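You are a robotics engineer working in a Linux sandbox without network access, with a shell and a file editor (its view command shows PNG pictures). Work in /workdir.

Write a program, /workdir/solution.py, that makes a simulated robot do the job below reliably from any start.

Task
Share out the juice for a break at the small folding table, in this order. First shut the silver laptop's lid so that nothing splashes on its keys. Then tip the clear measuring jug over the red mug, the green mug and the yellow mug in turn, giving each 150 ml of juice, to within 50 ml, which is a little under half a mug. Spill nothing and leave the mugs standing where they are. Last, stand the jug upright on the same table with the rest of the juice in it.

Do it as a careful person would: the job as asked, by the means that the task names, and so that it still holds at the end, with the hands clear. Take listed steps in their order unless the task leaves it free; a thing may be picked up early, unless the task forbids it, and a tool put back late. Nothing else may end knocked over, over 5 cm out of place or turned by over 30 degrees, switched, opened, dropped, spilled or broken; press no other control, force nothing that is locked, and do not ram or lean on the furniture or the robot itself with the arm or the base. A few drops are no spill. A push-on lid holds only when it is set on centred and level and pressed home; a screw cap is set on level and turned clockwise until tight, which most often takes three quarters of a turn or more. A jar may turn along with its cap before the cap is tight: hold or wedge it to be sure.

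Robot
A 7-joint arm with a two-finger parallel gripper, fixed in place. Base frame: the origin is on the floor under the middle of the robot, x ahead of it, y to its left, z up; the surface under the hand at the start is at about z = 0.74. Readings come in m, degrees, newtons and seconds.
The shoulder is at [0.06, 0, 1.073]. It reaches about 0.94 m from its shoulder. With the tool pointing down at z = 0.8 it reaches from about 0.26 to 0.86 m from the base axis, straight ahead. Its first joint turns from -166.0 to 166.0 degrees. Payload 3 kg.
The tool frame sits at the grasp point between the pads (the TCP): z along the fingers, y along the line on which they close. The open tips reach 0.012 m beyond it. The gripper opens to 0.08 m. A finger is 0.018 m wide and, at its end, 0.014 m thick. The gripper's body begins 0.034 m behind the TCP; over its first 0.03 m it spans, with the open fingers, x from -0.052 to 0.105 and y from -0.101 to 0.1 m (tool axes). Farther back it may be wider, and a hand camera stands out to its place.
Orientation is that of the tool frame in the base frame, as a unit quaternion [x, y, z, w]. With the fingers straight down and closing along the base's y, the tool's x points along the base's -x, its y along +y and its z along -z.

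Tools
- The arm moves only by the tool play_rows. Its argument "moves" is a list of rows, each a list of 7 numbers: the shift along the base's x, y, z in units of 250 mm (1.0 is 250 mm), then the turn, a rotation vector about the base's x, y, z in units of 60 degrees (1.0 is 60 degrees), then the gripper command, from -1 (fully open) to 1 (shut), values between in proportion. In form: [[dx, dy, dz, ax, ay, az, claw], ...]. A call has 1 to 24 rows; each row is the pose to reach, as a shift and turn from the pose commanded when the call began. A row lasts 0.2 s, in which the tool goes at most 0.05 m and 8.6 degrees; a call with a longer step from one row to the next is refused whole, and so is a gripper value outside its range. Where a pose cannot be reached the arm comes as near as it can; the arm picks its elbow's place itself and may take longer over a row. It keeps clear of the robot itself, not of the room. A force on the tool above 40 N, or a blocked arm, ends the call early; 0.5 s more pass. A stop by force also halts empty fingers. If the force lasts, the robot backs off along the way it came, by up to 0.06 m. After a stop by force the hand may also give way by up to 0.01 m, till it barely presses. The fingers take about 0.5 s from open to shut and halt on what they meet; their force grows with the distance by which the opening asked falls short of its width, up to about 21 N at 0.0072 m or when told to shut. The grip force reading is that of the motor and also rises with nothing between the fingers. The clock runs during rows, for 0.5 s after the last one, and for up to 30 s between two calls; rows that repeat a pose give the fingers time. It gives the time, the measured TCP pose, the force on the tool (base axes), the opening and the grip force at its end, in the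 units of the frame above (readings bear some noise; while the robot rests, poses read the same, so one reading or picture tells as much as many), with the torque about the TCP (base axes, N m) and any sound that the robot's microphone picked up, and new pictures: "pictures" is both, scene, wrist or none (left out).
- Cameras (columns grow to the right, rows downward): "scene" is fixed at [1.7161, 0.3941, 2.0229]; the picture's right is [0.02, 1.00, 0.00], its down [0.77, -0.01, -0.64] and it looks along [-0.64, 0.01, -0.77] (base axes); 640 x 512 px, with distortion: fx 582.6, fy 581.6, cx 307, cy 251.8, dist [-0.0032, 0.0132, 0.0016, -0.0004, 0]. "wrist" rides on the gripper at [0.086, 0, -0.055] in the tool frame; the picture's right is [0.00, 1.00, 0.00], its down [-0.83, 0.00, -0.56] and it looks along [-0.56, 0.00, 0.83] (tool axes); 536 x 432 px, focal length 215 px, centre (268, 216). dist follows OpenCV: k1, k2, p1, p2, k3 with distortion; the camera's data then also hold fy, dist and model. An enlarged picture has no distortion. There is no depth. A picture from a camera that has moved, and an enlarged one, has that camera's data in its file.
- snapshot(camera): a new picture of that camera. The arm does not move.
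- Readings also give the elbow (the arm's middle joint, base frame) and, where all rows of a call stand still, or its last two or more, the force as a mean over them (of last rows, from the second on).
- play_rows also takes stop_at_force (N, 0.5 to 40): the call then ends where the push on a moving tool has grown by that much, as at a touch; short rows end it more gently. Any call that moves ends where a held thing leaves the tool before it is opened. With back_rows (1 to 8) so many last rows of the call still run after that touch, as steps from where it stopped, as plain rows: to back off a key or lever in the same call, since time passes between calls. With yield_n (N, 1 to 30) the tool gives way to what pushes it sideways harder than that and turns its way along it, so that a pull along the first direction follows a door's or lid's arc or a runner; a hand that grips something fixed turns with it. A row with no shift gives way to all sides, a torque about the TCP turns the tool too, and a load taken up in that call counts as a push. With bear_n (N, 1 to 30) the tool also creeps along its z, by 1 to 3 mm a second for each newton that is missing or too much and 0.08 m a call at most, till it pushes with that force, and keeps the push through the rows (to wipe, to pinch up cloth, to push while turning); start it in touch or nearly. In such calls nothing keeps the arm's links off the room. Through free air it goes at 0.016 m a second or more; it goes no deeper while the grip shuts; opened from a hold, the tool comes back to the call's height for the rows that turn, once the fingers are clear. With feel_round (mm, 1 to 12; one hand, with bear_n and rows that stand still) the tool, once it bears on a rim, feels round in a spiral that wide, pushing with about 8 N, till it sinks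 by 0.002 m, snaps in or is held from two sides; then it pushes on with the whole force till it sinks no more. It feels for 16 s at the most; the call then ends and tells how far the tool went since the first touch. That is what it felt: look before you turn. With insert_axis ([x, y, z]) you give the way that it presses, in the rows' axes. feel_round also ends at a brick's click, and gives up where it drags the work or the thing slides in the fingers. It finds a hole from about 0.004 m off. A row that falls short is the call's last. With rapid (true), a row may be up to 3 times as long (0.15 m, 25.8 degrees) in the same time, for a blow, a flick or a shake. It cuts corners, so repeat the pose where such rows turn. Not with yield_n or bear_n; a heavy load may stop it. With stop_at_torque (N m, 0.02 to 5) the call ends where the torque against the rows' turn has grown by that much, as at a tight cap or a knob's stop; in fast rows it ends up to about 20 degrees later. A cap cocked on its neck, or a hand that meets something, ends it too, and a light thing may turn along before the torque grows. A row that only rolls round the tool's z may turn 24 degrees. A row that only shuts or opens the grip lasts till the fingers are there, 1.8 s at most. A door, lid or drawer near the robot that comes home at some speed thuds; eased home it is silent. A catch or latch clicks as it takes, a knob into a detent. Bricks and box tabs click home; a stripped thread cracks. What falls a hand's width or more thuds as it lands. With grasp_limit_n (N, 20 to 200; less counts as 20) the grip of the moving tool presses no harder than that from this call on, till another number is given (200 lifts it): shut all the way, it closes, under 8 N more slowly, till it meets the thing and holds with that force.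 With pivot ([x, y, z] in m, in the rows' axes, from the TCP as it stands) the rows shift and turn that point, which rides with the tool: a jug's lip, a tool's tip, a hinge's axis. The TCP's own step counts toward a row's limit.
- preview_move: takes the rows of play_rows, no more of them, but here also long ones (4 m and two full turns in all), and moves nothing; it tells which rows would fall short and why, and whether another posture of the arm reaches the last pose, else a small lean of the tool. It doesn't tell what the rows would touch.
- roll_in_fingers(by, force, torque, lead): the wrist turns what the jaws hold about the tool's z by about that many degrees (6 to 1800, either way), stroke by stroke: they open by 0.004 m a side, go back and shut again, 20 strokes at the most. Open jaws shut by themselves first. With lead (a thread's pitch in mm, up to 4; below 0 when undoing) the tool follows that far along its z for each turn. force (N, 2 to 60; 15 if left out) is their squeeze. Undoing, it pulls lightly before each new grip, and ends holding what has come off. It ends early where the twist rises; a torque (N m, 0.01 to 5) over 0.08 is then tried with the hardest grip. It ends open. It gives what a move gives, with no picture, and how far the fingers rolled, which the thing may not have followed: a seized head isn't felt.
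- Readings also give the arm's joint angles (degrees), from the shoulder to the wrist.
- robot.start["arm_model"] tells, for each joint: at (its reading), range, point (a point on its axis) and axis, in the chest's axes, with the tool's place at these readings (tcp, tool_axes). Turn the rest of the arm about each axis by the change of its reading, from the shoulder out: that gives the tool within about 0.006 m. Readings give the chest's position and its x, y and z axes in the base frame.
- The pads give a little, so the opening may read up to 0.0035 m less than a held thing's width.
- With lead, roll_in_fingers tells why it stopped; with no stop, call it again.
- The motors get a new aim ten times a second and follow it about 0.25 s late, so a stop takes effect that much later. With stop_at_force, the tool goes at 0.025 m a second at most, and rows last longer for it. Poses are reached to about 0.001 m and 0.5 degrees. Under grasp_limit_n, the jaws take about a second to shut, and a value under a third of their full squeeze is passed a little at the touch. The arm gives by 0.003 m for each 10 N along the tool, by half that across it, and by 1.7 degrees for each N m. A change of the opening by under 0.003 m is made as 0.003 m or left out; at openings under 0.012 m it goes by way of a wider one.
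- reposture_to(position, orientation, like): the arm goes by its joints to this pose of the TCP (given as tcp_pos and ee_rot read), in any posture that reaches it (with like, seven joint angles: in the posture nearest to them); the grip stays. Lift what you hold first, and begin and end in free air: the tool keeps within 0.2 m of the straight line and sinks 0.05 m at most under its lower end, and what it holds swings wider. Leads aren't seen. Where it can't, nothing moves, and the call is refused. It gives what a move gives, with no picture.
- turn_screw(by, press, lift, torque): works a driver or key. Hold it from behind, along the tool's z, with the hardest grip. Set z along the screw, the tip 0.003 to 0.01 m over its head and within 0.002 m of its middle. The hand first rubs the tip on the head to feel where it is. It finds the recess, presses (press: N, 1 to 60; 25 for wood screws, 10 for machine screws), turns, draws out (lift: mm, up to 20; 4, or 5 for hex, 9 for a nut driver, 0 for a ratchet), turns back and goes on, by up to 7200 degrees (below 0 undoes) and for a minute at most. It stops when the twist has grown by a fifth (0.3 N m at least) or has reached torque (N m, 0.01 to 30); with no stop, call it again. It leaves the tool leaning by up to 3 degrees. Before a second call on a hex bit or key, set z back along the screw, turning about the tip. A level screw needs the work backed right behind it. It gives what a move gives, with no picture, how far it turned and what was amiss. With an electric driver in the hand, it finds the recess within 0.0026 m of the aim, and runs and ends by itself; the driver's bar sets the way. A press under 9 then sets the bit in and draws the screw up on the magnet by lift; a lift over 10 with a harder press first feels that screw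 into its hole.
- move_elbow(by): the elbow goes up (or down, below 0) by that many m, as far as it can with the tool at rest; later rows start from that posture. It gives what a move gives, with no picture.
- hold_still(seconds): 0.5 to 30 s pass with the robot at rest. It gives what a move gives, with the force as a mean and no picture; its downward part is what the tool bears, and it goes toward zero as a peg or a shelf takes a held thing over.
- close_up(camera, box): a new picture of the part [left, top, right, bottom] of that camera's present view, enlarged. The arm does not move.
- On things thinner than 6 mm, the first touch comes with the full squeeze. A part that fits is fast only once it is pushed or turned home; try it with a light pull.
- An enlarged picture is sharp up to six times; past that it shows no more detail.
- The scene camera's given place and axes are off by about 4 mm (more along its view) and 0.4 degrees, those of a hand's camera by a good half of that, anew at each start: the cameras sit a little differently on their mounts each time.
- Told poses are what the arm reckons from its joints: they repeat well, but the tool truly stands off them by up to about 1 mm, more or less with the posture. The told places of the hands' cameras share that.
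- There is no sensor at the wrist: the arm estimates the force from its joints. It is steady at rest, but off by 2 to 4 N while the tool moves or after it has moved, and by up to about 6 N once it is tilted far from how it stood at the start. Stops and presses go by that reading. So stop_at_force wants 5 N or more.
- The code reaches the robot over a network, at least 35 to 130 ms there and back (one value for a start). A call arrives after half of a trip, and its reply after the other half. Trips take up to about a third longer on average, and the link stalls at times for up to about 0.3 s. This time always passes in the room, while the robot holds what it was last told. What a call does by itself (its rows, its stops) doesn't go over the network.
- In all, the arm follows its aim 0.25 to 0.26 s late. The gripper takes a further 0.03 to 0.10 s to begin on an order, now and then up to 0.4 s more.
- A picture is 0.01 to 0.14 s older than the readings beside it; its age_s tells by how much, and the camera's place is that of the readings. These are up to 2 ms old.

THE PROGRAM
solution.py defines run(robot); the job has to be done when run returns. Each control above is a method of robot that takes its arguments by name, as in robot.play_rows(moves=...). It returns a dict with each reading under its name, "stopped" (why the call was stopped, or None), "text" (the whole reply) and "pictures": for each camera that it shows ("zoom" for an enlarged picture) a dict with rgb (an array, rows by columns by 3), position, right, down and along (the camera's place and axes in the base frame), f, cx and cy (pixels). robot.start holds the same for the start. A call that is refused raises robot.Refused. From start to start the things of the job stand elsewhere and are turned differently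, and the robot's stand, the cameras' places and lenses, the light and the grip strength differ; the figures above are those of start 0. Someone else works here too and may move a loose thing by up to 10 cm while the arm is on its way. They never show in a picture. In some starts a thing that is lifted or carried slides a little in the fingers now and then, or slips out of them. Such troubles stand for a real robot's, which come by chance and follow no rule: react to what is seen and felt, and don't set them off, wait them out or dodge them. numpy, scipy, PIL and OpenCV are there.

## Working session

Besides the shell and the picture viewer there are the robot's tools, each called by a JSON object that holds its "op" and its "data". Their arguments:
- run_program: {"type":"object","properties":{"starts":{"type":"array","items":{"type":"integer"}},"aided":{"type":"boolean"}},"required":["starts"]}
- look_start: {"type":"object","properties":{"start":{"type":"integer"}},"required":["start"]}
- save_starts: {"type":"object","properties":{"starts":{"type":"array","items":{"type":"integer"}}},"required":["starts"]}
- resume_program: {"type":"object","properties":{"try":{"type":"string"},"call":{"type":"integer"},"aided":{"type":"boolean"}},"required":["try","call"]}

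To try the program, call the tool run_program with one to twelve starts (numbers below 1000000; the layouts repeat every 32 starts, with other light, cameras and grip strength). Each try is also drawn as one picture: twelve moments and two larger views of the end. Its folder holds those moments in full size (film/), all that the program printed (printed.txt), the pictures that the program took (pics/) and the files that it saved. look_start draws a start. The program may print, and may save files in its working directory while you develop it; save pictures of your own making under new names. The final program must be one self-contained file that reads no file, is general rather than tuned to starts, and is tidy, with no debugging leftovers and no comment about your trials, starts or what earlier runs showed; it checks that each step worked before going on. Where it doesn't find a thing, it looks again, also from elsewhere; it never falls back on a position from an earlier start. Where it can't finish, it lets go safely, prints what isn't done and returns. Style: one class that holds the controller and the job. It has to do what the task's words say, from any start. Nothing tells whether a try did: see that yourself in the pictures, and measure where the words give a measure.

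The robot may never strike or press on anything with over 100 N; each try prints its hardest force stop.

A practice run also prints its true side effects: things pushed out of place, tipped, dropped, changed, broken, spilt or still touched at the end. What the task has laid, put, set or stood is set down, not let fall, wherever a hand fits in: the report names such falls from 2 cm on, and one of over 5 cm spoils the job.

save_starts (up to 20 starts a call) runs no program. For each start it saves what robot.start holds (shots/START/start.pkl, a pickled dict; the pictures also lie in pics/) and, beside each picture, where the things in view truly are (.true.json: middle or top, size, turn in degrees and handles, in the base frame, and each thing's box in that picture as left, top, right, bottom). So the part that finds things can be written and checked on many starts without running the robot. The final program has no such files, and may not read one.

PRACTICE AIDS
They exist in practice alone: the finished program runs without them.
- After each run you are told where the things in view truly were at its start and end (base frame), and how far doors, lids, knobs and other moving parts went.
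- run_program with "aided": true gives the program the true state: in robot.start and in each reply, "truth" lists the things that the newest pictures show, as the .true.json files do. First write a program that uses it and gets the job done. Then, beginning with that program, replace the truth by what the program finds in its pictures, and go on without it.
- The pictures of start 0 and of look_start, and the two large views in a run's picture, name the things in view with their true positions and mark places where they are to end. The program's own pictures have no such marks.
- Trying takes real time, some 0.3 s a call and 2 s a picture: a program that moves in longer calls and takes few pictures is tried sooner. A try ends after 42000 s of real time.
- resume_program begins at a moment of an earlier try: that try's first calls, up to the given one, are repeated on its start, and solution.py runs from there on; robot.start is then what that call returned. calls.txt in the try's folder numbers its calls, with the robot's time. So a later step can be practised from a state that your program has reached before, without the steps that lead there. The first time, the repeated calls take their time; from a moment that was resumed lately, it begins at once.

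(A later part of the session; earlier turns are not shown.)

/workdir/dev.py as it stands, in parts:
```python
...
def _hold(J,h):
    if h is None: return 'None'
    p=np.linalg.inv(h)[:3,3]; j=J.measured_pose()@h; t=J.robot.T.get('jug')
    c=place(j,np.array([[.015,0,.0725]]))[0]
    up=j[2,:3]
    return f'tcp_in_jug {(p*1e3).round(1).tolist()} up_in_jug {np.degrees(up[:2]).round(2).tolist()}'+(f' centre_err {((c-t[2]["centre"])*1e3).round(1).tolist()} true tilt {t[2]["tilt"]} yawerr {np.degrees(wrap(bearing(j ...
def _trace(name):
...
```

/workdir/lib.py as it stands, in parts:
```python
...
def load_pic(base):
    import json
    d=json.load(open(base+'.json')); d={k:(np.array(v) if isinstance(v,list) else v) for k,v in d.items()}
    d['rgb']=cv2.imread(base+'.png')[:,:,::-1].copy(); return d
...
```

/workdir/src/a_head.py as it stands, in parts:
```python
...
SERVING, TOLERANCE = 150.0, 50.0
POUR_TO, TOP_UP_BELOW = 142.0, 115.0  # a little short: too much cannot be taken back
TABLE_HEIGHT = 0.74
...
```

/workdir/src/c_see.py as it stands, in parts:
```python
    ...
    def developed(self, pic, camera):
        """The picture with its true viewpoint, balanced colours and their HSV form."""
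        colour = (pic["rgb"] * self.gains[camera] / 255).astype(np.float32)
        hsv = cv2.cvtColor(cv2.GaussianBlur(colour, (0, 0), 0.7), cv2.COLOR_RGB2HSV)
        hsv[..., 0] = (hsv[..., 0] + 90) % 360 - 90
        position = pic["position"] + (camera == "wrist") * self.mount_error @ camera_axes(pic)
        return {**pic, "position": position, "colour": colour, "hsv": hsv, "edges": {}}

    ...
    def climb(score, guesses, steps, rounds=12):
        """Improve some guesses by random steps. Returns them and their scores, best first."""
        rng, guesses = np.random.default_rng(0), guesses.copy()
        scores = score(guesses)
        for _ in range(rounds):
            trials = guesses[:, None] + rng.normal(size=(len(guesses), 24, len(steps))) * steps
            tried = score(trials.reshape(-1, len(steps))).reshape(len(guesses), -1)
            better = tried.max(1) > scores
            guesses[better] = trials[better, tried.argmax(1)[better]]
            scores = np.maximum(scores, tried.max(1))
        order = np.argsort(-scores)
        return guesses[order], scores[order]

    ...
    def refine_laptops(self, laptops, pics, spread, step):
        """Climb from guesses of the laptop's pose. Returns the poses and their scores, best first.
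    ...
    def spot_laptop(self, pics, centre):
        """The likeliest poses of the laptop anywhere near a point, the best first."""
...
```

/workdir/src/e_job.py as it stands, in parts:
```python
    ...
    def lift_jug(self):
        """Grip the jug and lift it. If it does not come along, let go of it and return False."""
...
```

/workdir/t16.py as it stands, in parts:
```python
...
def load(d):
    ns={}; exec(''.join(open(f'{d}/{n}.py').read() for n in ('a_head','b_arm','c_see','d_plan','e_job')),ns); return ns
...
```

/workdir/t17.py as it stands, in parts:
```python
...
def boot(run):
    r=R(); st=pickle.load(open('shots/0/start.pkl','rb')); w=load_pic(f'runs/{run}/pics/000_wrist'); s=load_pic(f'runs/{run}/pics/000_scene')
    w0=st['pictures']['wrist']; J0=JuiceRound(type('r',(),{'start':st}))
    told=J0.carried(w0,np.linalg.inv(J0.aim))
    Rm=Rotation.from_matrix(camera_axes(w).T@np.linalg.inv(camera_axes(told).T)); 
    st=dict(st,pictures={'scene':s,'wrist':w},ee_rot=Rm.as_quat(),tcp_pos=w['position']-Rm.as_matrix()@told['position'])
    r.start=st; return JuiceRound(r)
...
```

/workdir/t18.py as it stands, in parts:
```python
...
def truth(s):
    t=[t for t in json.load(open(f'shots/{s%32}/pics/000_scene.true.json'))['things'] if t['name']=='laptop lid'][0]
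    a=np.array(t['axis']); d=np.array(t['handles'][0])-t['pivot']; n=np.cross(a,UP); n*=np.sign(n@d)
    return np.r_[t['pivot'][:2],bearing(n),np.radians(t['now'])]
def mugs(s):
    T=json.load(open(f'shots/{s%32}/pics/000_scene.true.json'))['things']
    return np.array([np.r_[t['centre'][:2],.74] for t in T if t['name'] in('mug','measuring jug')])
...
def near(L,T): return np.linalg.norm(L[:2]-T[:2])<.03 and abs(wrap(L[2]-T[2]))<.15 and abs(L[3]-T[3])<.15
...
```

{"op": "run_program", "data": {"starts": [341,265,58,59,61,62,97,229,408,163], "aided": true}}

```text
start 341: the program ran to its end; ended at 442 s after 380 calls; force stops 0; side effects: none; picture: runs/020_start341/film.png
truly, at the start (base frame, m): laptop lid middle [0.802, 0.504, 0.822], turned to 37.5 degrees (shut 0.0, open 125.0); measuring jug middle [0.298, 0.469, 0.812], turned 57.0 degrees; mug middle [0.467, 0.647, 0.787], turned 158.0 degrees; mug middle [0.567, 0.349, 0.787], turned 180.0 degrees; mug middle [0.389, 0.307, 0.787], turned 178.0 degrees; small folding table top [0.74, 0.44, 0.74], turned 180.0 degrees; far studio speaker level knob middle [-0.165, 0.499, 1.11], turned to 60.0 degrees (shut 0.0, open 120.0); far studio speaker middle [-0.13, 0.64, 1.025], turned 150.0 degrees; far studio speaker power switch middle [-0.235, 0.544, 1.12], slid to 0.014 (shut 0.0, open 0.014)
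truly, at the end (base frame, m): laptop lid middle [0.8, 0.479, 0.757], turned to -0.0 degrees (shut 0.0, open 125.0); measuring jug middle [0.327, 0.433, 0.812], turned -44.0 degrees; mug middle [0.467, 0.647, 0.787], turned 158.0 degrees; mug middle [0.567, 0.349, 0.787], turned 180.0 degrees; mug middle [0.389, 0.307, 0.787], turned 178.0 degrees; small folding table top [0.74, 0.44, 0.74], turned 180.0 degrees
truly, parts that move: laptop lid turns from 0 (shut) to 125 (open) degrees: 37.5 at the start, -0 to 37.5 on the way, -0 at the end; far studio speaker level knob turns from 0 (shut) to 120 (open) degrees: 60 at the start, 60 to 60 on the way, 60 at the end; far studio speaker power switch slides from 0 (shut) to 14 (open) mm: 14 at the start, 14 to 14 on the way, 14 at the end; mesh office chair backrest turns from 0 (shut) to 18 (open) degrees: -0 at the start, -0 to -0 on the way, -0 at the end
The red mug holds about 134 ml.
The green mug holds about 149 ml.
The yellow mug holds about 136 ml.
All steps are done.

start 265: the program ran to its end; ended at 500 s after 399 calls; force stops 0; side effects: none; picture: runs/020_start265/film.png
truly, at the start (base frame, m): laptop lid middle [0.802, 0.454, 0.822], turned to 37.5 degrees (shut 0.0, open 125.0); measuring jug middle [0.328, 0.465, 0.812], turned -12.0 degrees; mug middle [0.533, 0.605, 0.787], turned 30.0 degrees; mug middle [0.536, 0.286, 0.787], turned 108.0 degrees; mug middle [0.351, 0.231, 0.787], turned -175.0 degrees; small folding table top [0.74, 0.39, 0.74], turned 180.0 degrees
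truly, at the end (base frame, m): laptop lid middle [0.8, 0.43, 0.757], turned to -0.0 degrees (shut 0.0, open 125.0); measuring jug middle [0.346, 0.438, 0.812], turned -45.0 degrees; mug middle [0.532, 0.605, 0.787], turned 30.0 degrees; mug middle [0.536, 0.286, 0.787], turned 108.0 degrees; mug middle [0.351, 0.231, 0.787], turned -175.0 degrees; small folding table top [0.74, 0.39, 0.74], turned 180.0 degrees
truly, parts that move: laptop lid turns from 0 (shut) to 125 (open) degrees: 37.5 at the start, -0 to 37.5 on the way, -0 at the end; mesh office chair backrest turns from 0 (shut) to 18 (open) degrees: -0 at the start, -0 to -0 on the way, -0 at the end
The red mug holds about 143 ml.
The green mug holds about 148 ml.
The yellow mug holds about 123 ml.
All steps are done.

start 58: the program ran to its end; ended at 370 s after 296 calls; force stops 0; side effects: none; picture: runs/020_start58/film.png
truly, at the start (base frame, m): laptop lid middle [0.505, -0.802, 0.822], turned to 37.5 degrees (shut 0.0, open 125.0); measuring jug middle [0.601, -0.284, 0.812], turned 98.0 degrees; mug middle [0.65, -0.49, 0.787], turned 53.0 degrees; mug middle [0.244, -0.599, 0.787], turned 147.0 degrees; mug middle [0.383, -0.345, 0.787], turned 162.0 degrees; small folding table top [0.44, -0.74, 0.74], turned 90.0 degrees; far studio speaker middle [0.64, 0.13, 1.025], turned 60.0 degrees
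truly, at the end (base frame, m): laptop lid middle [0.479, -0.8, 0.757], turned to -0.0 degrees (shut 0.0, open 125.0); measuring jug middle [0.569, -0.324, 0.812], turned -165.0 degrees; mug middle [0.65, -0.49, 0.787], turned 53.0 degrees; mug middle [0.244, -0.599, 0.787], turned 147.0 degrees; mug middle [0.383, -0.345, 0.787], turned 162.0 degrees; small folding table top [0.44, -0.74, 0.74], turned 90.0 degrees
truly, parts that move: laptop lid turns from 0 (shut) to 125 (open) degrees: 37.5 at the start, -0 to 37.5 on the way, -0 at the end; far studio speaker level knob turns from 0 (shut) to 120 (open) degrees: 60 at the start, 60 to 60 on the way, 60 at the end; mesh office chair backrest turns from 0 (shut) to 18 (open) degrees: -0 at the start, -0 to -0 on the way, -0 at the end
The red mug holds about 127 ml.
The green mug holds about 123 ml.
The yellow mug holds about 140 ml.
All steps are done.

start 59: the program ran to its end; ended at 318 s after 258 calls; force stops 0; side effects: none; picture: runs/020_start59/film.png
truly, at the start (base frame, m): laptop lid middle [0.802, 0.555, 0.822], turned to 37.5 degrees (shut 0.0, open 125.0); measuring jug middle [0.283, 0.601, 0.812], turned 90.0 degrees; mug middle [0.483, 0.599, 0.787], turned -11.0 degrees; mug middle [0.518, 0.446, 0.787], turned -125.0 degrees; mug middle [0.25, 0.379, 0.787], turned -44.0 degrees; small folding table top [0.74, 0.49, 0.74], turned -180.0 degrees; far studio speaker middle [-0.13, 0.69, 1.025], turned 150.0 degrees
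truly, at the end (base frame, m): laptop lid middle [0.8, 0.53, 0.757], turned to -0.0 degrees (shut 0.0, open 125.0); measuring jug middle [0.301, 0.555, 0.812], turned -119.0 degrees; mug middle [0.483, 0.599, 0.787], turned -11.0 degrees; mug middle [0.518, 0.446, 0.787], turned -125.0 degrees; mug middle [0.25, 0.379, 0.787], turned -44.0 degrees; small folding table top [0.74, 0.49, 0.74], turned -180.0 degrees
truly, parts that move: laptop lid turns from 0 (shut) to 125 (open) degrees: 37.5 at the start, -0 to 37.5 on the way, -0 at the end; mesh office chair backrest turns from 0 (shut) to 18 (open) degrees: -0 at the start, -0 to -0 on the way, -0 at the end; far studio speaker level knob turns from 0 (shut) to 120 (open) degrees: 60 at the start, 60 to 60 on the way, 60 at the end
The red mug holds about 142 ml.
The green mug holds about 146 ml.
The yellow mug holds about 131 ml.
All steps are done.

start 61: the program ran to its end; ended at 277 s after 219 calls; force stops 0; side effects: none; picture: runs/020_start61/film.png
truly, at the start (base frame, m): laptop lid middle [0.852, 0.454, 0.822], turned to 37.5 degrees (shut 0.0, open 125.0); measuring jug middle [0.335, 0.575, 0.812], turned 6.0 degrees; mug middle [0.513, 0.588, 0.787], turned -116.0 degrees; mug middle [0.734, 0.193, 0.787], turned 146.0 degrees; mug middle [0.308, 0.327, 0.787], turned 172.0 degrees; small folding table top [0.79, 0.39, 0.74], turned 180.0 degrees; far studio speaker middle [-0.08, 0.59, 1.025], turned 150.0 degrees
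truly, at the end (base frame, m): laptop lid middle [0.85, 0.429, 0.757], turned to -0.0 degrees (shut 0.0, open 125.0); measuring jug middle [0.336, 0.537, 0.812], turned -89.0 degrees; mug middle [0.512, 0.588, 0.787], turned -115.0 degrees; mug middle [0.734, 0.193, 0.787], turned 146.0 degrees; mug middle [0.308, 0.327, 0.787], turned 172.0 degrees; small folding table top [0.79, 0.39, 0.74], turned 180.0 degrees
truly, parts that move: laptop lid turns from 0 (shut) to 125 (open) degrees: 37.5 at the start, -0 to 37.5 on the way, -0 at the end; mesh office chair backrest turns from 0 (shut) to 18 (open) degrees: -0 at the start, -0 to -0 on the way, -0 at the end
The red mug holds about 153 ml.
The green mug holds about 143 ml.
The yellow mug holds about 136 ml.
All steps are done.

start 62: the program ran to its end; ended at 255 s after 217 calls; force stops 0; side effects: none; picture: runs/020_start62/film.png
truly, at the start (base frame, m): laptop lid middle [0.802, 0.455, 0.822], turned to 37.5 degrees (shut 0.0, open 125.0); measuring jug middle [0.293, 0.496, 0.812], turned -54.0 degrees; mug middle [0.479, 0.512, 0.787], turned -50.0 degrees; mug middle [0.498, 0.356, 0.787], turned -156.0 degrees; mug middle [0.36, 0.21, 0.787], turned 138.0 degrees; small folding table top [0.74, 0.39, 0.74], turned -180.0 degrees; far studio speaker middle [-0.13, 0.59, 1.025], turned 150.0 degrees
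truly, at the end (base frame, m): laptop lid middle [0.8, 0.43, 0.757], turned to -0.0 degrees (shut 0.0, open 125.0); measuring jug middle [0.315, 0.48, 0.812], turned -75.0 degrees; mug middle [0.478, 0.512, 0.787], turned -50.0 degrees; mug middle [0.498, 0.356, 0.787], turned -156.0 degrees; mug middle [0.36, 0.21, 0.787], turned 138.0 degrees; small folding table top [0.74, 0.39, 0.74], turned -180.0 degrees; laptop middle [0.8, 0.43, 0.747], turned -4.0 degrees
truly, parts that move: laptop lid turns from 0 (shut) to 125 (open) degrees: 37.5 at the start, -0 to 37.5 on the way, -0 at the end
The red mug holds about 146 ml.
The green mug holds about 136 ml.
The yellow mug holds about 129 ml.
All steps are done.

start 97: the program ran to its end; ended at 254 s after 225 calls; force stops 0; side effects: none; picture: runs/020_start97/film.png
truly, at the start (base frame, m): laptop lid middle [0.852, 0.454, 0.822], turned to 37.5 degrees (shut 0.0, open 125.0); measuring jug middle [0.383, 0.551, 0.812], turned -7.0 degrees; mug middle [0.607, 0.547, 0.787], turned -106.0 degrees; mug middle [0.511, 0.333, 0.787], turned 115.0 degrees; mug middle [0.323, 0.36, 0.787], turned -4.0 degrees; small folding table top [0.79, 0.39, 0.74], turned 180.0 degrees
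truly, at the end (base frame, m): laptop lid middle [0.85, 0.429, 0.757], turned to -0.0 degrees (shut 0.0, open 125.0); measuring jug middle [0.382, 0.516, 0.812], turned -105.0 degrees; mug middle [0.607, 0.547, 0.787], turned -106.0 degrees; mug middle [0.511, 0.333, 0.787], turned 115.0 degrees; mug middle [0.323, 0.36, 0.787], turned -4.0 degrees; small folding table top [0.79, 0.39, 0.74], turned 180.0 degrees
truly, parts that move: laptop lid turns from 0 (shut) to 125 (open) degrees: 37.5 at the start, -0 to 37.5 on the way, -0 at the end; mesh office chair backrest turns from 0 (shut) to 18 (open) degrees: -0 at the start, -0 to -0 on the way, -0 at the end
The red mug holds about 143 ml.
The green mug holds about 160 ml.
The yellow mug holds about 143 ml.
All steps are done.

start 229: the program ran to its end; ended at 266 s after 224 calls; force stops 0; side effects: none; picture: runs/020_start229/film.png
truly, at the start (base frame, m): laptop lid middle [0.852, 0.455, 0.822], turned to 37.5 degrees (shut 0.0, open 125.0); measuring jug middle [0.355, 0.481, 0.812], turned -110.0 degrees; mug middle [0.543, 0.488, 0.787], turned 22.0 degrees; mug middle [0.63, 0.22, 0.787], turned 144.0 degrees; mug middle [0.367, 0.215, 0.787], turned -4.0 degrees; small folding table top [0.79, 0.39, 0.74], turned -180.0 degrees
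truly, at the end (base frame, m): laptop lid middle [0.85, 0.43, 0.757], turned to -0.0 degrees (shut 0.0, open 125.0); measuring jug middle [0.375, 0.456, 0.812], turned -90.0 degrees; mug middle [0.543, 0.488, 0.787], turned 22.0 degrees; mug middle [0.63, 0.22, 0.787], turned 144.0 degrees; mug middle [0.367, 0.215, 0.787], turned -4.0 degrees; small folding table top [0.79, 0.39, 0.74], turned -180.0 degrees
truly, parts that move: laptop lid turns from 0 (shut) to 125 (open) degrees: 37.5 at the start, -0 to 37.5 on the way, -0 at the end
The red mug holds about 145 ml.
The green mug holds about 149 ml.
The yellow mug holds about 130 ml.
All steps are done.

start 408: the program ran to its end; ended at 254 s after 217 calls; force stops 0; side effects: none; picture: runs/020_start408/film.png
truly, at the start (base frame, m): laptop lid middle [0.802, 0.504, 0.822], turned to 37.5 degrees (shut 0.0, open 125.0); measuring jug middle [0.288, 0.508, 0.812], turned 159.0 degrees; mug middle [0.521, 0.569, 0.787], turned 61.0 degrees; mug middle [0.473, 0.268, 0.787], turned -134.0 degrees; mug middle [0.319, 0.259, 0.787], turned 82.0 degrees; small folding table top [0.74, 0.44, 0.74], turned 180.0 degrees
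truly, at the end (base frame, m): laptop lid middle [0.8, 0.479, 0.757], turned to -0.0 degrees (shut 0.0, open 125.0); measuring jug middle [0.312, 0.47, 0.812], turned -136.0 degrees; mug middle [0.521, 0.569, 0.787], turned 61.0 degrees; mug middle [0.473, 0.268, 0.787], turned -134.0 degrees; mug middle [0.319, 0.259, 0.787], turned 82.0 degrees; small folding table top [0.74, 0.44, 0.74], turned 180.0 degrees
truly, parts that move: laptop lid turns from 0 (shut) to 125 (open) degrees: 37.5 at the start, -0 to 37.5 on the way, -0 at the end
The red mug holds about 157 ml.
The green mug holds about 156 ml.
The yellow mug holds about 136 ml.
All steps are done.

start 163: the program ran to its end; ended at 409 s after 345 calls; force stops 0; side effects: none; picture: runs/020_start163/film.png
truly, at the start (base frame, m): laptop lid middle [0.802, 0.505, 0.822], turned to 37.5 degrees (shut 0.0, open 125.0); measuring jug middle [0.286, 0.567, 0.812], turned 166.0 degrees; mug middle [0.461, 0.594, 0.787], turned 66.0 degrees; mug middle [0.525, 0.294, 0.787], turned 115.0 degrees; mug middle [0.369, 0.417, 0.787], turned 163.0 degrees; small folding table top [0.74, 0.44, 0.74], turned -180.0 degrees
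truly, at the end (base frame, m): laptop lid middle [0.8, 0.48, 0.757], turned to -0.0 degrees (shut 0.0, open 125.0); measuring jug middle [0.318, 0.53, 0.812], turned -120.0 degrees; mug middle [0.461, 0.594, 0.787], turned 66.0 degrees; mug middle [0.525, 0.294, 0.787], turned 115.0 degrees; mug middle [0.369, 0.417, 0.787], turned 163.0 degrees; small folding table top [0.74, 0.44, 0.74], turned -180.0 degrees
truly, parts that move: laptop lid turns from 0 (shut) to 125 (open) degrees: 37.5 at the start, -0 to 37.5 on the way, -0 at the end; far studio speaker level knob turns from 0 (shut) to 120 (open) degrees: 60 at the start, 60 to 60 on the way, 60 at the end
The red mug holds about 140 ml.
The green mug holds about 149 ml.
The yellow mug holds about 138 ml.
All steps are done.
```

```bash
cd /workdir && cat > t21.py <<'EOF'
import re,glob,sys
for f in sorted(sum([glob.glob(f'runs/{r}_start*/log.txt') for r in sys.argv[1:]],[])):
    L=open(f).read().replace('np.float64','').split('\n'); o=f'{f[5:-8]:13s}'; prev={}; cur=None; std=[]; ex=[]; lap=[]
    for i,l in enumerate(L):
        m=re.search(r'measure_jug.*True.*juice ([\d.]+) book (\S+)',l)
        if m: std.append(f'{float(m.group(1)):.0f}/{m.group(2)[:3]}')
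        m=re.search(r'pour\((\w+), ([\d.]+)\) -> None ([\d.]+) .*extra (\S+)',l)
        if m: cur=(m.group(1),float(m.group(3)),m.group(4))
        m=re.search(r'mug_content.*-> ([\d.]+)',l)
        if m and L[i-2].startswith('extra'): ex.append(round(float(m.group(1))))
        m=re.search(r'take_stock.*served (\{.*\})',l)
        if m:
            s=eval(m.group(1)); g=s[cur[0]]-prev.get(cur[0],0); prev=s; o+=f' {cur[0][0]}{cur[1]:.0f}>{g:.0f}({cur[2]})'
        if 'measure_laptop' in l: lap.append(L[i-1].split('] ')[-1][:4]+('' if 'True' in l else '!'))
        if re.search('MOVED|RAISED|heard|CRASH|lift_jug.*False',l): lap.append(l[:80])
    print(o); print('      ',' '.join(std),'extra',ex,'laptop',lap)
EOF
python t21.py 020; python - <<'EOF'
from t18 import *
for d in sorted(glob.glob('runs/020_*')):
    run=d[5:]; s=int(run.split('start')[1]); J=boot(run); T=truth(s); c=np.r_[np.median(mugs(s),0)[:2],.74]; o=f'{run:14s}'
    W=[J.developed(load_pic(b[:-4]),'wrist') for b in sorted(glob.glob(d+'/pics/*_wrist.png'))[1:4]]; S=[J.developed(load_pic(b[:-4]),'scene') for b in sorted(glob.glob(d+'/pics/*_scene.png'))[1:4]]
    for pics in ([W[1],W[2],S[2]],W[1:],W[:2],[W[0],W[2]]):
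        L=J.spot_laptop(pics,c); sc=J.refine_laptops(L[:6],pics,1,.0001)[1]; o+=f' | rank {[i for i,l in enumerate(L) if near(l,T)][:1]} {sc[:3].round(2)}'
    print(o,flush=True)
EOF
```

```text
020_start163  r100>115(0.00) r27>25(-0.22) g70>72(-0.20) g70>77(-0.23) y102>100(-0.34) y42>38(-0.31)
       610/Non 456/469 378/397 extra [150, 143, 139] laptop ['0.73', '0.74']
020_start229  r100>79(0.00) r63>67(0.32) g70>83(0.27) g59>66(0.07) y102>99(-0.03) y43>31(0.01)
       605/Non 172/180 extra [147, 149] laptop ['0.81', '0.80']
020_start265  r100>104(0.00) r38>40(-0.06) g70>68(-0.08) g74>80(-0.05) y102>93(-0.14) y49>29(-0.02)
       607/Non 603/606 300/315 205/221 203/221 extra [143, 150, 134] laptop ['0.76', '0.80']
020_start341  r100>134(0.00) g70>37(-0.51) g105>112(-0.02) y102>102(-0.12) y40>34(-0.12)
       592/Non 458/458 406/421 298/309 192/207 extra [134, 158, 134] laptop ['0.75', '0.79']
020_start408  r100>91(0.00) r51>66(0.14) g70>81(-0.08) g61>74(-0.25) y102>99(-0.46) y43>37(-0.41)
       597/Non extra [160, 157, 140] laptop ['0.77', '0.80']
020_start58   r100>127(0.00) g70>52(-0.41) g90>72(-0.14) y102>102(0.14) y40>39(0.14)
       603/Non 476/476 473/476 337/352 extra [126, 132, 140] laptop ['0.79', '0.81', '[117 164.0] lift_jug() -> False (0.4s)']
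020_start59   r100>102(0.00) r40>41(-0.03) g70>74(-0.03) g68>72(-0.09) y102>93(-0.16) y49>38(-0.01)
       603/Non 196/221 extra [154, 149, 132] laptop ['0.75', '0.79']
020_start61   r100>98(0.00) r44>55(0.03) g70>67(-0.13) g75>77(-0.08) y102>107(-0.10) y35>28(-0.19)
       606/Non extra [154, 149, 136] laptop ['0.79', '0.80']
020_start62   r100>99(0.00) r43>47(0.01) g70>67(-0.05) g75>69(0.00) y102>93(0.10) y49>36(0.22)
       605/Non extra [158, 151] laptop ['0.77', '0.80']
020_start97   r100>78(0.00) r64>66(0.33) g70>69(0.31) g73>90(0.32) y102>94(0.06) y48>49(0.18)
       610/Non extra [158, 159, 140] laptop ['0.78', '0.81']
020_start163   | rank [0] [0.77] | rank [0] [0.82 0.62] | rank [0] [0.7  0.62 0.6 ] | rank [0] [0.73 0.64]
020_start229   | rank [0] [0.68] | rank [0] [0.59 0.53 0.52] | rank [0] [0.65 0.6  0.59] | rank [0] [0.61 0.53 0.52]
020_start265   | rank [0] [0.65] | rank [0] [0.68 0.53 0.53] | rank [0] [0.74 0.65 0.61] | rank [0] [0.69 0.54 0.53]
020_start341   | rank [0] [0.59 0.48 0.47] | rank [0] [0.7  0.56 0.52] | rank [0] [0.69 0.62 0.57] | rank [0] [0.72 0.55 0.51]
020_start408   | rank [0] [0.72] | rank [0] [0.63 0.55 0.53] | rank [] [0.7] | rank [0] [0.63 0.59 0.56]
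020_start58    | rank [0] [0.81] | rank [0] [0.8] | rank [0] [0.79 0.63 0.63] | rank [0] [0.82]
020_start59    | rank [0] [0.82] | rank [0] [0.81] | rank [0] [0.7  0.65 0.58] | rank [0] [0.72 0.6  0.58]
020_start61    | rank [0] [0.7  0.55] | rank [0] [0.75 0.6 ] | rank [0] [0.73 0.64] | rank [0] [0.81 0.59]
020_start62    | rank [0] [0.82] | rank [0] [0.82 0.6 ] | rank [0] [0.76 0.59 0.59] | rank [0] [0.77 0.63]
020_start97    | rank [0] [0.63 0.54] | rank [0] [0.76 0.64] | rank [0] [0.7  0.63 0.62] | rank [0] [0.78 0.58]
```

```bash
cd /workdir && for s in 341 58 163 97 229 61; do echo "== $s"; sed 's/np.float64//g' runs/020_start$s/log.txt | grep -E "hold_is_sound|pour\(|stand_jug|lift_jug|tilted" | sed -E 's/up_in_jug/up/; s/tcp_in_jug/tcp/; s/centre_err/err/; s/hold_is_sound\(\) -> //; s/ \([0-9.]+s\)//' | awk '/lift_jug/{f=1} f{print; n++} /pour/&&/None [0-9]/{if(!k)k=n} k&&n>k{exit}' | tail -7| cut -c1-150; done; python - <<'EOF'
import json
print([t for t in json.load(open('/workdir/shots/21/pics/000_scene.true.json'))['things'] if 'jug' in t['name']])
EOF
```

```text
== 341
[70 86.6] True tcp [78.6, 0.3, 110.6] up [-1.64, -0.14] err [-0.8, -1.7, 0.6] true tilt 1 yawerr -0.7 w 0.0484
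[75 89.1] True tcp [78.6, 0.1, 110.7] up [0.07, -0.39] err [-0.8, -2.4, 0.1] true tilt 1 yawerr 0.4 w 0.0484
[78 94.4] True tcp [78.5, 0.3, 110.6] up [-0.02, 0.23] err [-0.6, -0.1, 0.2] true tilt 1 yawerr 0.3 w 0.0484
[80 97.8] True tcp [78.4, 0.2, 110.5] up [35.95, 0.04] err [-1.5, -0.3, -0.5] true tilt 40 yawerr -0.2 w 0.0484
  tilted 82 103.7 40 [1.3, 1.6, -4.7] 0.0484
[84 107.9] pour(red, 100.0000) -> None 100.0 juice 592 extra 0.00 real 02:23:21
[85 107.9] True tcp [78.3, 0.7, 116.1] up [0.03, 0.31] err [-0.4, -0.1, 0.0] true tilt 0 yawerr -1.4 w 0.048
== 58
[70 88.7] True tcp [76.7, -0.0, 110.0] up [-2.73, -0.32] err [0.0, 0.0, 2.1] true tilt 1 yawerr -0.2 w 0.0485
[75 93.8] True tcp [76.6, -0.3, 110.2] up [0.23, -0.01] err [-0.8, -0.1, 2.6] true tilt 2 yawerr -0.7 w 0.0485
[80 106.8] True tcp [78.1, -3.0, 116.5] up [-0.31, 0.46] err [-0.1, 1.2, 0.3] true tilt 1 yawerr -0.6 w 0.0478
[82 110.5] True tcp [78.3, -3.6, 116.4] up [36.08, -0.18] err [-0.0, 1.0, 0.6] true tilt 40 yawerr -0.6 w 0.0478
  tilted 84 116.6 40 [0.4, -1.3, -8.1] 0.0478
[86 120.9] pour(red, 100.0000) -> None 100.0 juice 603 extra 0.00 real 02:23:29
[87 120.9] False tcp [78.4, -3.8, 116.6] up [0.4, -0.33] err [0.2, 1.5, 0.3] true tilt 1 yawerr 0.1 w 0.0478
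== 163
[70 87.4] True tcp [76.4, 3.1, 110.4] up [-0.36, -0.09] err [-1.1, 3.2, 1.8] true tilt 1 yawerr -0.7 w 0.0485
[75 92.0] True tcp [76.5, 2.7, 110.6] up [-0.13, 0.0] err [1.1, 3.2, 1.6] true tilt 0 yawerr -0.4 w 0.0485
[78 95.2] True tcp [76.4, 2.0, 110.8] up [-0.34, 0.56] err [0.3, 2.5, 1.2] true tilt 1 yawerr 0.2 w 0.0485
[80 98.7] True tcp [77.0, -0.4, 112.0] up [35.28, -1.72] err [0.8, 2.9, 1.2] true tilt 39 yawerr 2.8 w 0.0485
  tilted 82 104.7 40 [-0.8, -0.9, -6.6] 0.0485
[84 109.0] pour(red, 100.0000) -> None 100.0 juice 610 extra 0.00 real 02:21:31
[85 109.0] True tcp [77.0, -0.2, 112.0] up [0.27, 0.29] err [-0.4, 2.7, 0.1] true tilt 1 yawerr 1.7 w 0.0485
== 97
[70 86.1] True tcp [77.8, -0.4, 111.8] up [-0.35, -0.11] err [0.6, -0.9, -0.5] true tilt 0 yawerr 0.6 w 0.0487
[75 88.9] True tcp [77.8, 0.1, 111.4] up [0.22, -0.27] err [0.6, -1.0, -0.1] true tilt 0 yawerr 0.2 w 0.0487
[78 92.4] True tcp [77.7, 0.0, 111.4] up [-0.29, 0.2] err [0.3, -0.6, -0.2] true tilt 0 yawerr 0.3 w 0.0487
[80 95.8] True tcp [77.7, 0.7, 111.3] up [35.13, 4.73] err [0.2, -1.0, 0.3] true tilt 39 yawerr 0.5 w 0.0487
  tilted 82 101.8 38 [0.2, 0.1, -5.2] 0.0481
[84 105.9] pour(red, 100.0000) -> None 100.0 juice 610 extra 0.00 real 02:22:07
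[85 105.9] True tcp [77.5, 0.6, 111.4] up [-0.02, 0.1] err [1.1, -1.4, 0.4] true tilt 1 yawerr -0.2 w 0.0481
== 229
[70 89.2] True tcp [76.6, -0.6, 110.0] up [0.04, 0.36] err [-0.3, -1.7, -0.5] true tilt 0 yawerr 0.3 w 0.0487
[75 94.5] True tcp [76.5, -0.5, 110.2] up [0.08, -0.25] err [-0.4, -1.4, -0.0] true tilt 1 yawerr -0.2 w 0.0487
[78 97.8] True tcp [76.5, -0.5, 110.1] up [-0.01, -0.02] err [-1.4, -1.6, -0.4] true tilt 0 yawerr -0.3 w 0.0487
[80 102.0] True tcp [76.5, -0.3, 110.2] up [35.84, 0.16] err [-0.4, -1.5, 0.4] true tilt 39 yawerr -0.2 w 0.0487
  tilted 82 107.8 37 [1.2, 1.3, -8.3] 0.048
[84 111.9] pour(red, 100.0000) -> None 100.0 juice 605 extra 0.00 real 02:22:48
[85 111.9] True tcp [76.8, -0.2, 110.2] up [0.37, -0.11] err [-1.9, -1.8, -1.1] true tilt 1 yawerr -1.0 w 0.0484
== 61
[70 92.3] True tcp [76.8, 0.7, 110.5] up [-0.48, 0.77] err [0.4, 0.6, 0.0] true tilt 0 yawerr 0.4 w 0.0487
[75 95.1] True tcp [76.7, 0.6, 110.4] up [0.1, -0.28] err [1.3, 0.9, 0.1] true tilt 1 yawerr 0.0 w 0.0487
[78 98.5] True tcp [76.6, 0.8, 110.6] up [0.04, -0.17] err [0.2, 0.2, 0.2] true tilt 1 yawerr -0.0 w 0.0487
[80 102.8] True tcp [76.7, 1.2, 110.4] up [35.86, 0.34] err [1.3, 0.9, 0.5] true tilt 39 yawerr -0.3 w 0.0486
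  tilted 82 109.8 39 [-1.0, -0.2, -6.3] 0.0482
[84 114.2] pour(red, 100.0000) -> None 100.0 juice 606 extra 0.00 real 02:24:01
[85 114.2] True tcp [76.5, 1.1, 110.4] up [-0.06, -0.33] err [0.5, 0.1, 0.0] true tilt 1 yawerr -0.1 w 0.0482
[{'name': 'measuring jug', 'centre': [0.298, 0.469, 0.812], 'size': [0.173, 0.12, 0.145], 'yaw': 57.0, 'tilt': 0, 'foot_top_z': [0.74, 0.885], 'handles': [[0.342, 0.537, 0.82]], 'box': [266, 354, 390, 472]}]
```

```bash
cd /workdir && sed -i 's/POUR_TO, TOP_UP_BELOW = 142.0, 115.0/POUR_TO, TOP_UP_BELOW = 140.0, 115.0/' src/a_head.py && sed -i 's/trials = guesses\[:, None\]/nearby = guesses[:, None]/; s/score(trials.reshape/score(nearby.reshape/; s/= trials\[better/= nearby[better/' src/c_see.py && python build.py && awk 'length>100{print FNR": "length}' solution.py; sed -n '/^src=open/,$p' t16.py > /tmp/lint.py && sed -i '1i import ast,re' /tmp/lint.py && python /tmp/lint.py; cp -r src src_021; md5sum solution.py; sed -n 1,92p solution.py
```

```text
used once: ['__init__']
undefined: set()
attrs: set()
170ff9873b31b8e36cbcf0f41bc67ba9  solution.py
"""Shut the laptop, pour 150 ml of juice into each mug and stand the jug back on the table.

Poses are 4 x 4 matrices in the base frame; lengths are in m, volumes in ml and angles in
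radians, except for the jug's tilt, which is in degrees.

The jug is held from above with one finger inside its rim and the other outside its handle:
a pinch on the sides of the handle alone cannot bear the twist of a full jug.
"""
import functools
import itertools

import cv2
import numpy as np
from scipy.ndimage import gaussian_filter1d, map_coordinates
from scipy.optimize import least_squares
from scipy.spatial import ConvexHull
from scipy.spatial.transform import Rotation
from scipy.stats import qmc

# The job.
MUGS = ("red", "green", "yellow")
SERVING, TOLERANCE = 150.0, 50.0
POUR_TO, TOP_UP_BELOW = 140.0, 115.0  # a little short: too much cannot be taken back
TABLE_HEIGHT = 0.74

# Hue range (degrees), least saturation and least brightness of each colour.
COLOURS = {"red": (-15, 12, 0.38, 0.10), "green": (90, 155, 0.18, 0.06),
           "yellow": (40, 66, 0.42, 0.20), "juice": (19, 39, 0.19, 0.35),
           "juice in a mug": (17, 42, 0.5, 0.06)}

# A mug. Its glaze ends in a ring on top of the rim.
MUG_RADIUS, MUG_HEIGHT, MUG_GLAZE_RING = 0.039, 0.095, 0.0384
MUG_BORE, MUG_FLOOR = (0.0338, 0.036), 0.008
MUG_HANDLE_REACH, MUG_HANDLE_TOP = 0.078, 0.084
MENISCUS = 0.0028  # how far the juice stands above its rounded edge

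# The jug, in its own frame: origin under its middle, x towards the handle, z up.
JUG_HEIGHT, JUG_FLOOR, JUG_WALL = 0.145, 0.003, 0.0018
JUG_BORE, JUG_TAPER = 0.0483, 0.0665
SPOUT_REACH, SPOUT_FOOT = 0.012, 0.105
LIP = np.array([-0.070, 0.0, JUG_HEIGHT])
HANDLE_SPINE = np.array([[63, 0, 133.4], [70, 0, 133.4], [77, 0, 133.4], [84, 0, 132.4],
                         [90.8, 0, 128.4], [95.3, 0, 120.4], [96.1, 0, 110], [95.7, 0, 95],
                         [95.3, 0, 80], [94.8, 0, 65], [94.3, 0, 50], [93.7, 0, 35]]) / 1000
HANDLE_HALF_WIDTH, HANDLE_HALF_DEPTH = 0.0118, 0.0057

# The grip: the TCP in the jug's frame, the cant that lays the inner pad flat on the wall, and the
# width across wall and handle.
GRIP_POINT, GRIP_CANT, GRIP_WIDTH = np.array([0.0782, 0, 0.110]), np.radians(6), 0.0485
# The fingers close softly through these openings. The last one gives the full squeeze, yet does
# not let them snap shut and jerk the jug if it slips as it is lifted.
CLOSING = np.array([0.066, 0.060, 0.056, 0.052, 0.048, 0.044, 0.044, 0.039, 0.039])
CARRY_HEIGHT = MUG_HEIGHT + 0.025  # of the jug's foot over the table
LIFT_STAGES = 8  # the grip is checked after each
MOST_SLIDE = np.array([0.005, 0.010])  # sideways and down, before the jug is gripped anew

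# The laptop, in the frame of its hinge: x towards the user, y along the hinge.
LAPTOP_DEPTH, LAPTOP_HALF_WIDTH = 0.215, 0.155
HINGE_HEIGHT, LID_FACE = 0.013, 0.007
LAPTOP_HEIGHT = HINGE_HEIGHT + LID_FACE
LAPTOP_EDGE_SHARES = np.array([0.22, 0.22, 0.22, 0.22, 0.12])  # the lid's sides, the base's front

# The hand as balls (x, y, z, radius) in the tool frame.
HAND = np.array([[0, y, -0.062, 0.03] for y in (-0.075, -0.04, 0, 0.04, 0.075)]
                + [[0, y, -0.085, 0.033] for y in (-0.07, 0.07)]
                + [[0.086, 0, -0.06, 0.025], [-0.04, 0, -0.07, 0.025],
                   [0, 0, -0.13, 0.055], [0, 0, -0.21, 0.06]])
# The straight edges of an open finger that the hand camera sees, as pairs of ends.
FINGER_EDGES = np.array([[[9, 39.6, 9.2], [9, 54.0, 9.2]], [[9, 54.0, 9.2], [9, 54.2, -5.9]],
                         [[9, 55.4, -6.6], [9, 66.1, -22.0]], [[9, 48.7, 8.7], [9, 48.9, -5.5]],
                         [[9, 39.7, -5.5], [9, 48.9, -5.5]], [[-9, 40.3, -5.3], [-9, 48.2, -5.3]],
                         [[-9, 48.0, -5.6], [-9, 55.1, -20.6]],
                         [[9, 47.7, -6.3], [-9, 48.3, -5.4]]]) / 1000
FINGER_TIP, FULL_OPENING, EMPTY = 0.012, 0.08, 0.001
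PALM_EDGE = np.array([0.02, 0, -0.036])  # hides all that lies behind it from the hand camera
OPEN, AJAR, SHUT = -1.0, -0.85, 1.0

# Motion: the rows of a call, and the mean step of a row (m, radians) without and with the jug.
ROWS, ROW_TIME = 24, 0.2
BRISK, GENTLE = (0.03, np.radians(5.3)), (0.02, np.radians(4.0))
ROOM_AROUND = 0.22  # how far the hand may stray beyond the things on the table

# Pouring: how far short of the brim the jug is tipped on its way in and the widest sweep from
# there (degrees), and the least drop from the lip to the mug's rim.
READY_MARGIN, MOST_SWEEP, LEAST_DROP = 6.0, 25.0, 0.02
WEIR = 1.65e6  # ml a second over a metre of rim, times the depth over it to the power of 1.5
# The share of the pour's tilt in each row: up steadily, a short hold, and briskly back.
POUR_PROFILE = np.interp(np.arange(1, ROWS + 1), [0, 1, 11, 13, 19, 20, 22, 23],
                         [0, 0.05, 0.92, 1, 1, 0.8, 0.15, 0])

X, Y, UP = np.eye(3)
LEVEL = X + Y  # keeps the level part of a vector
```

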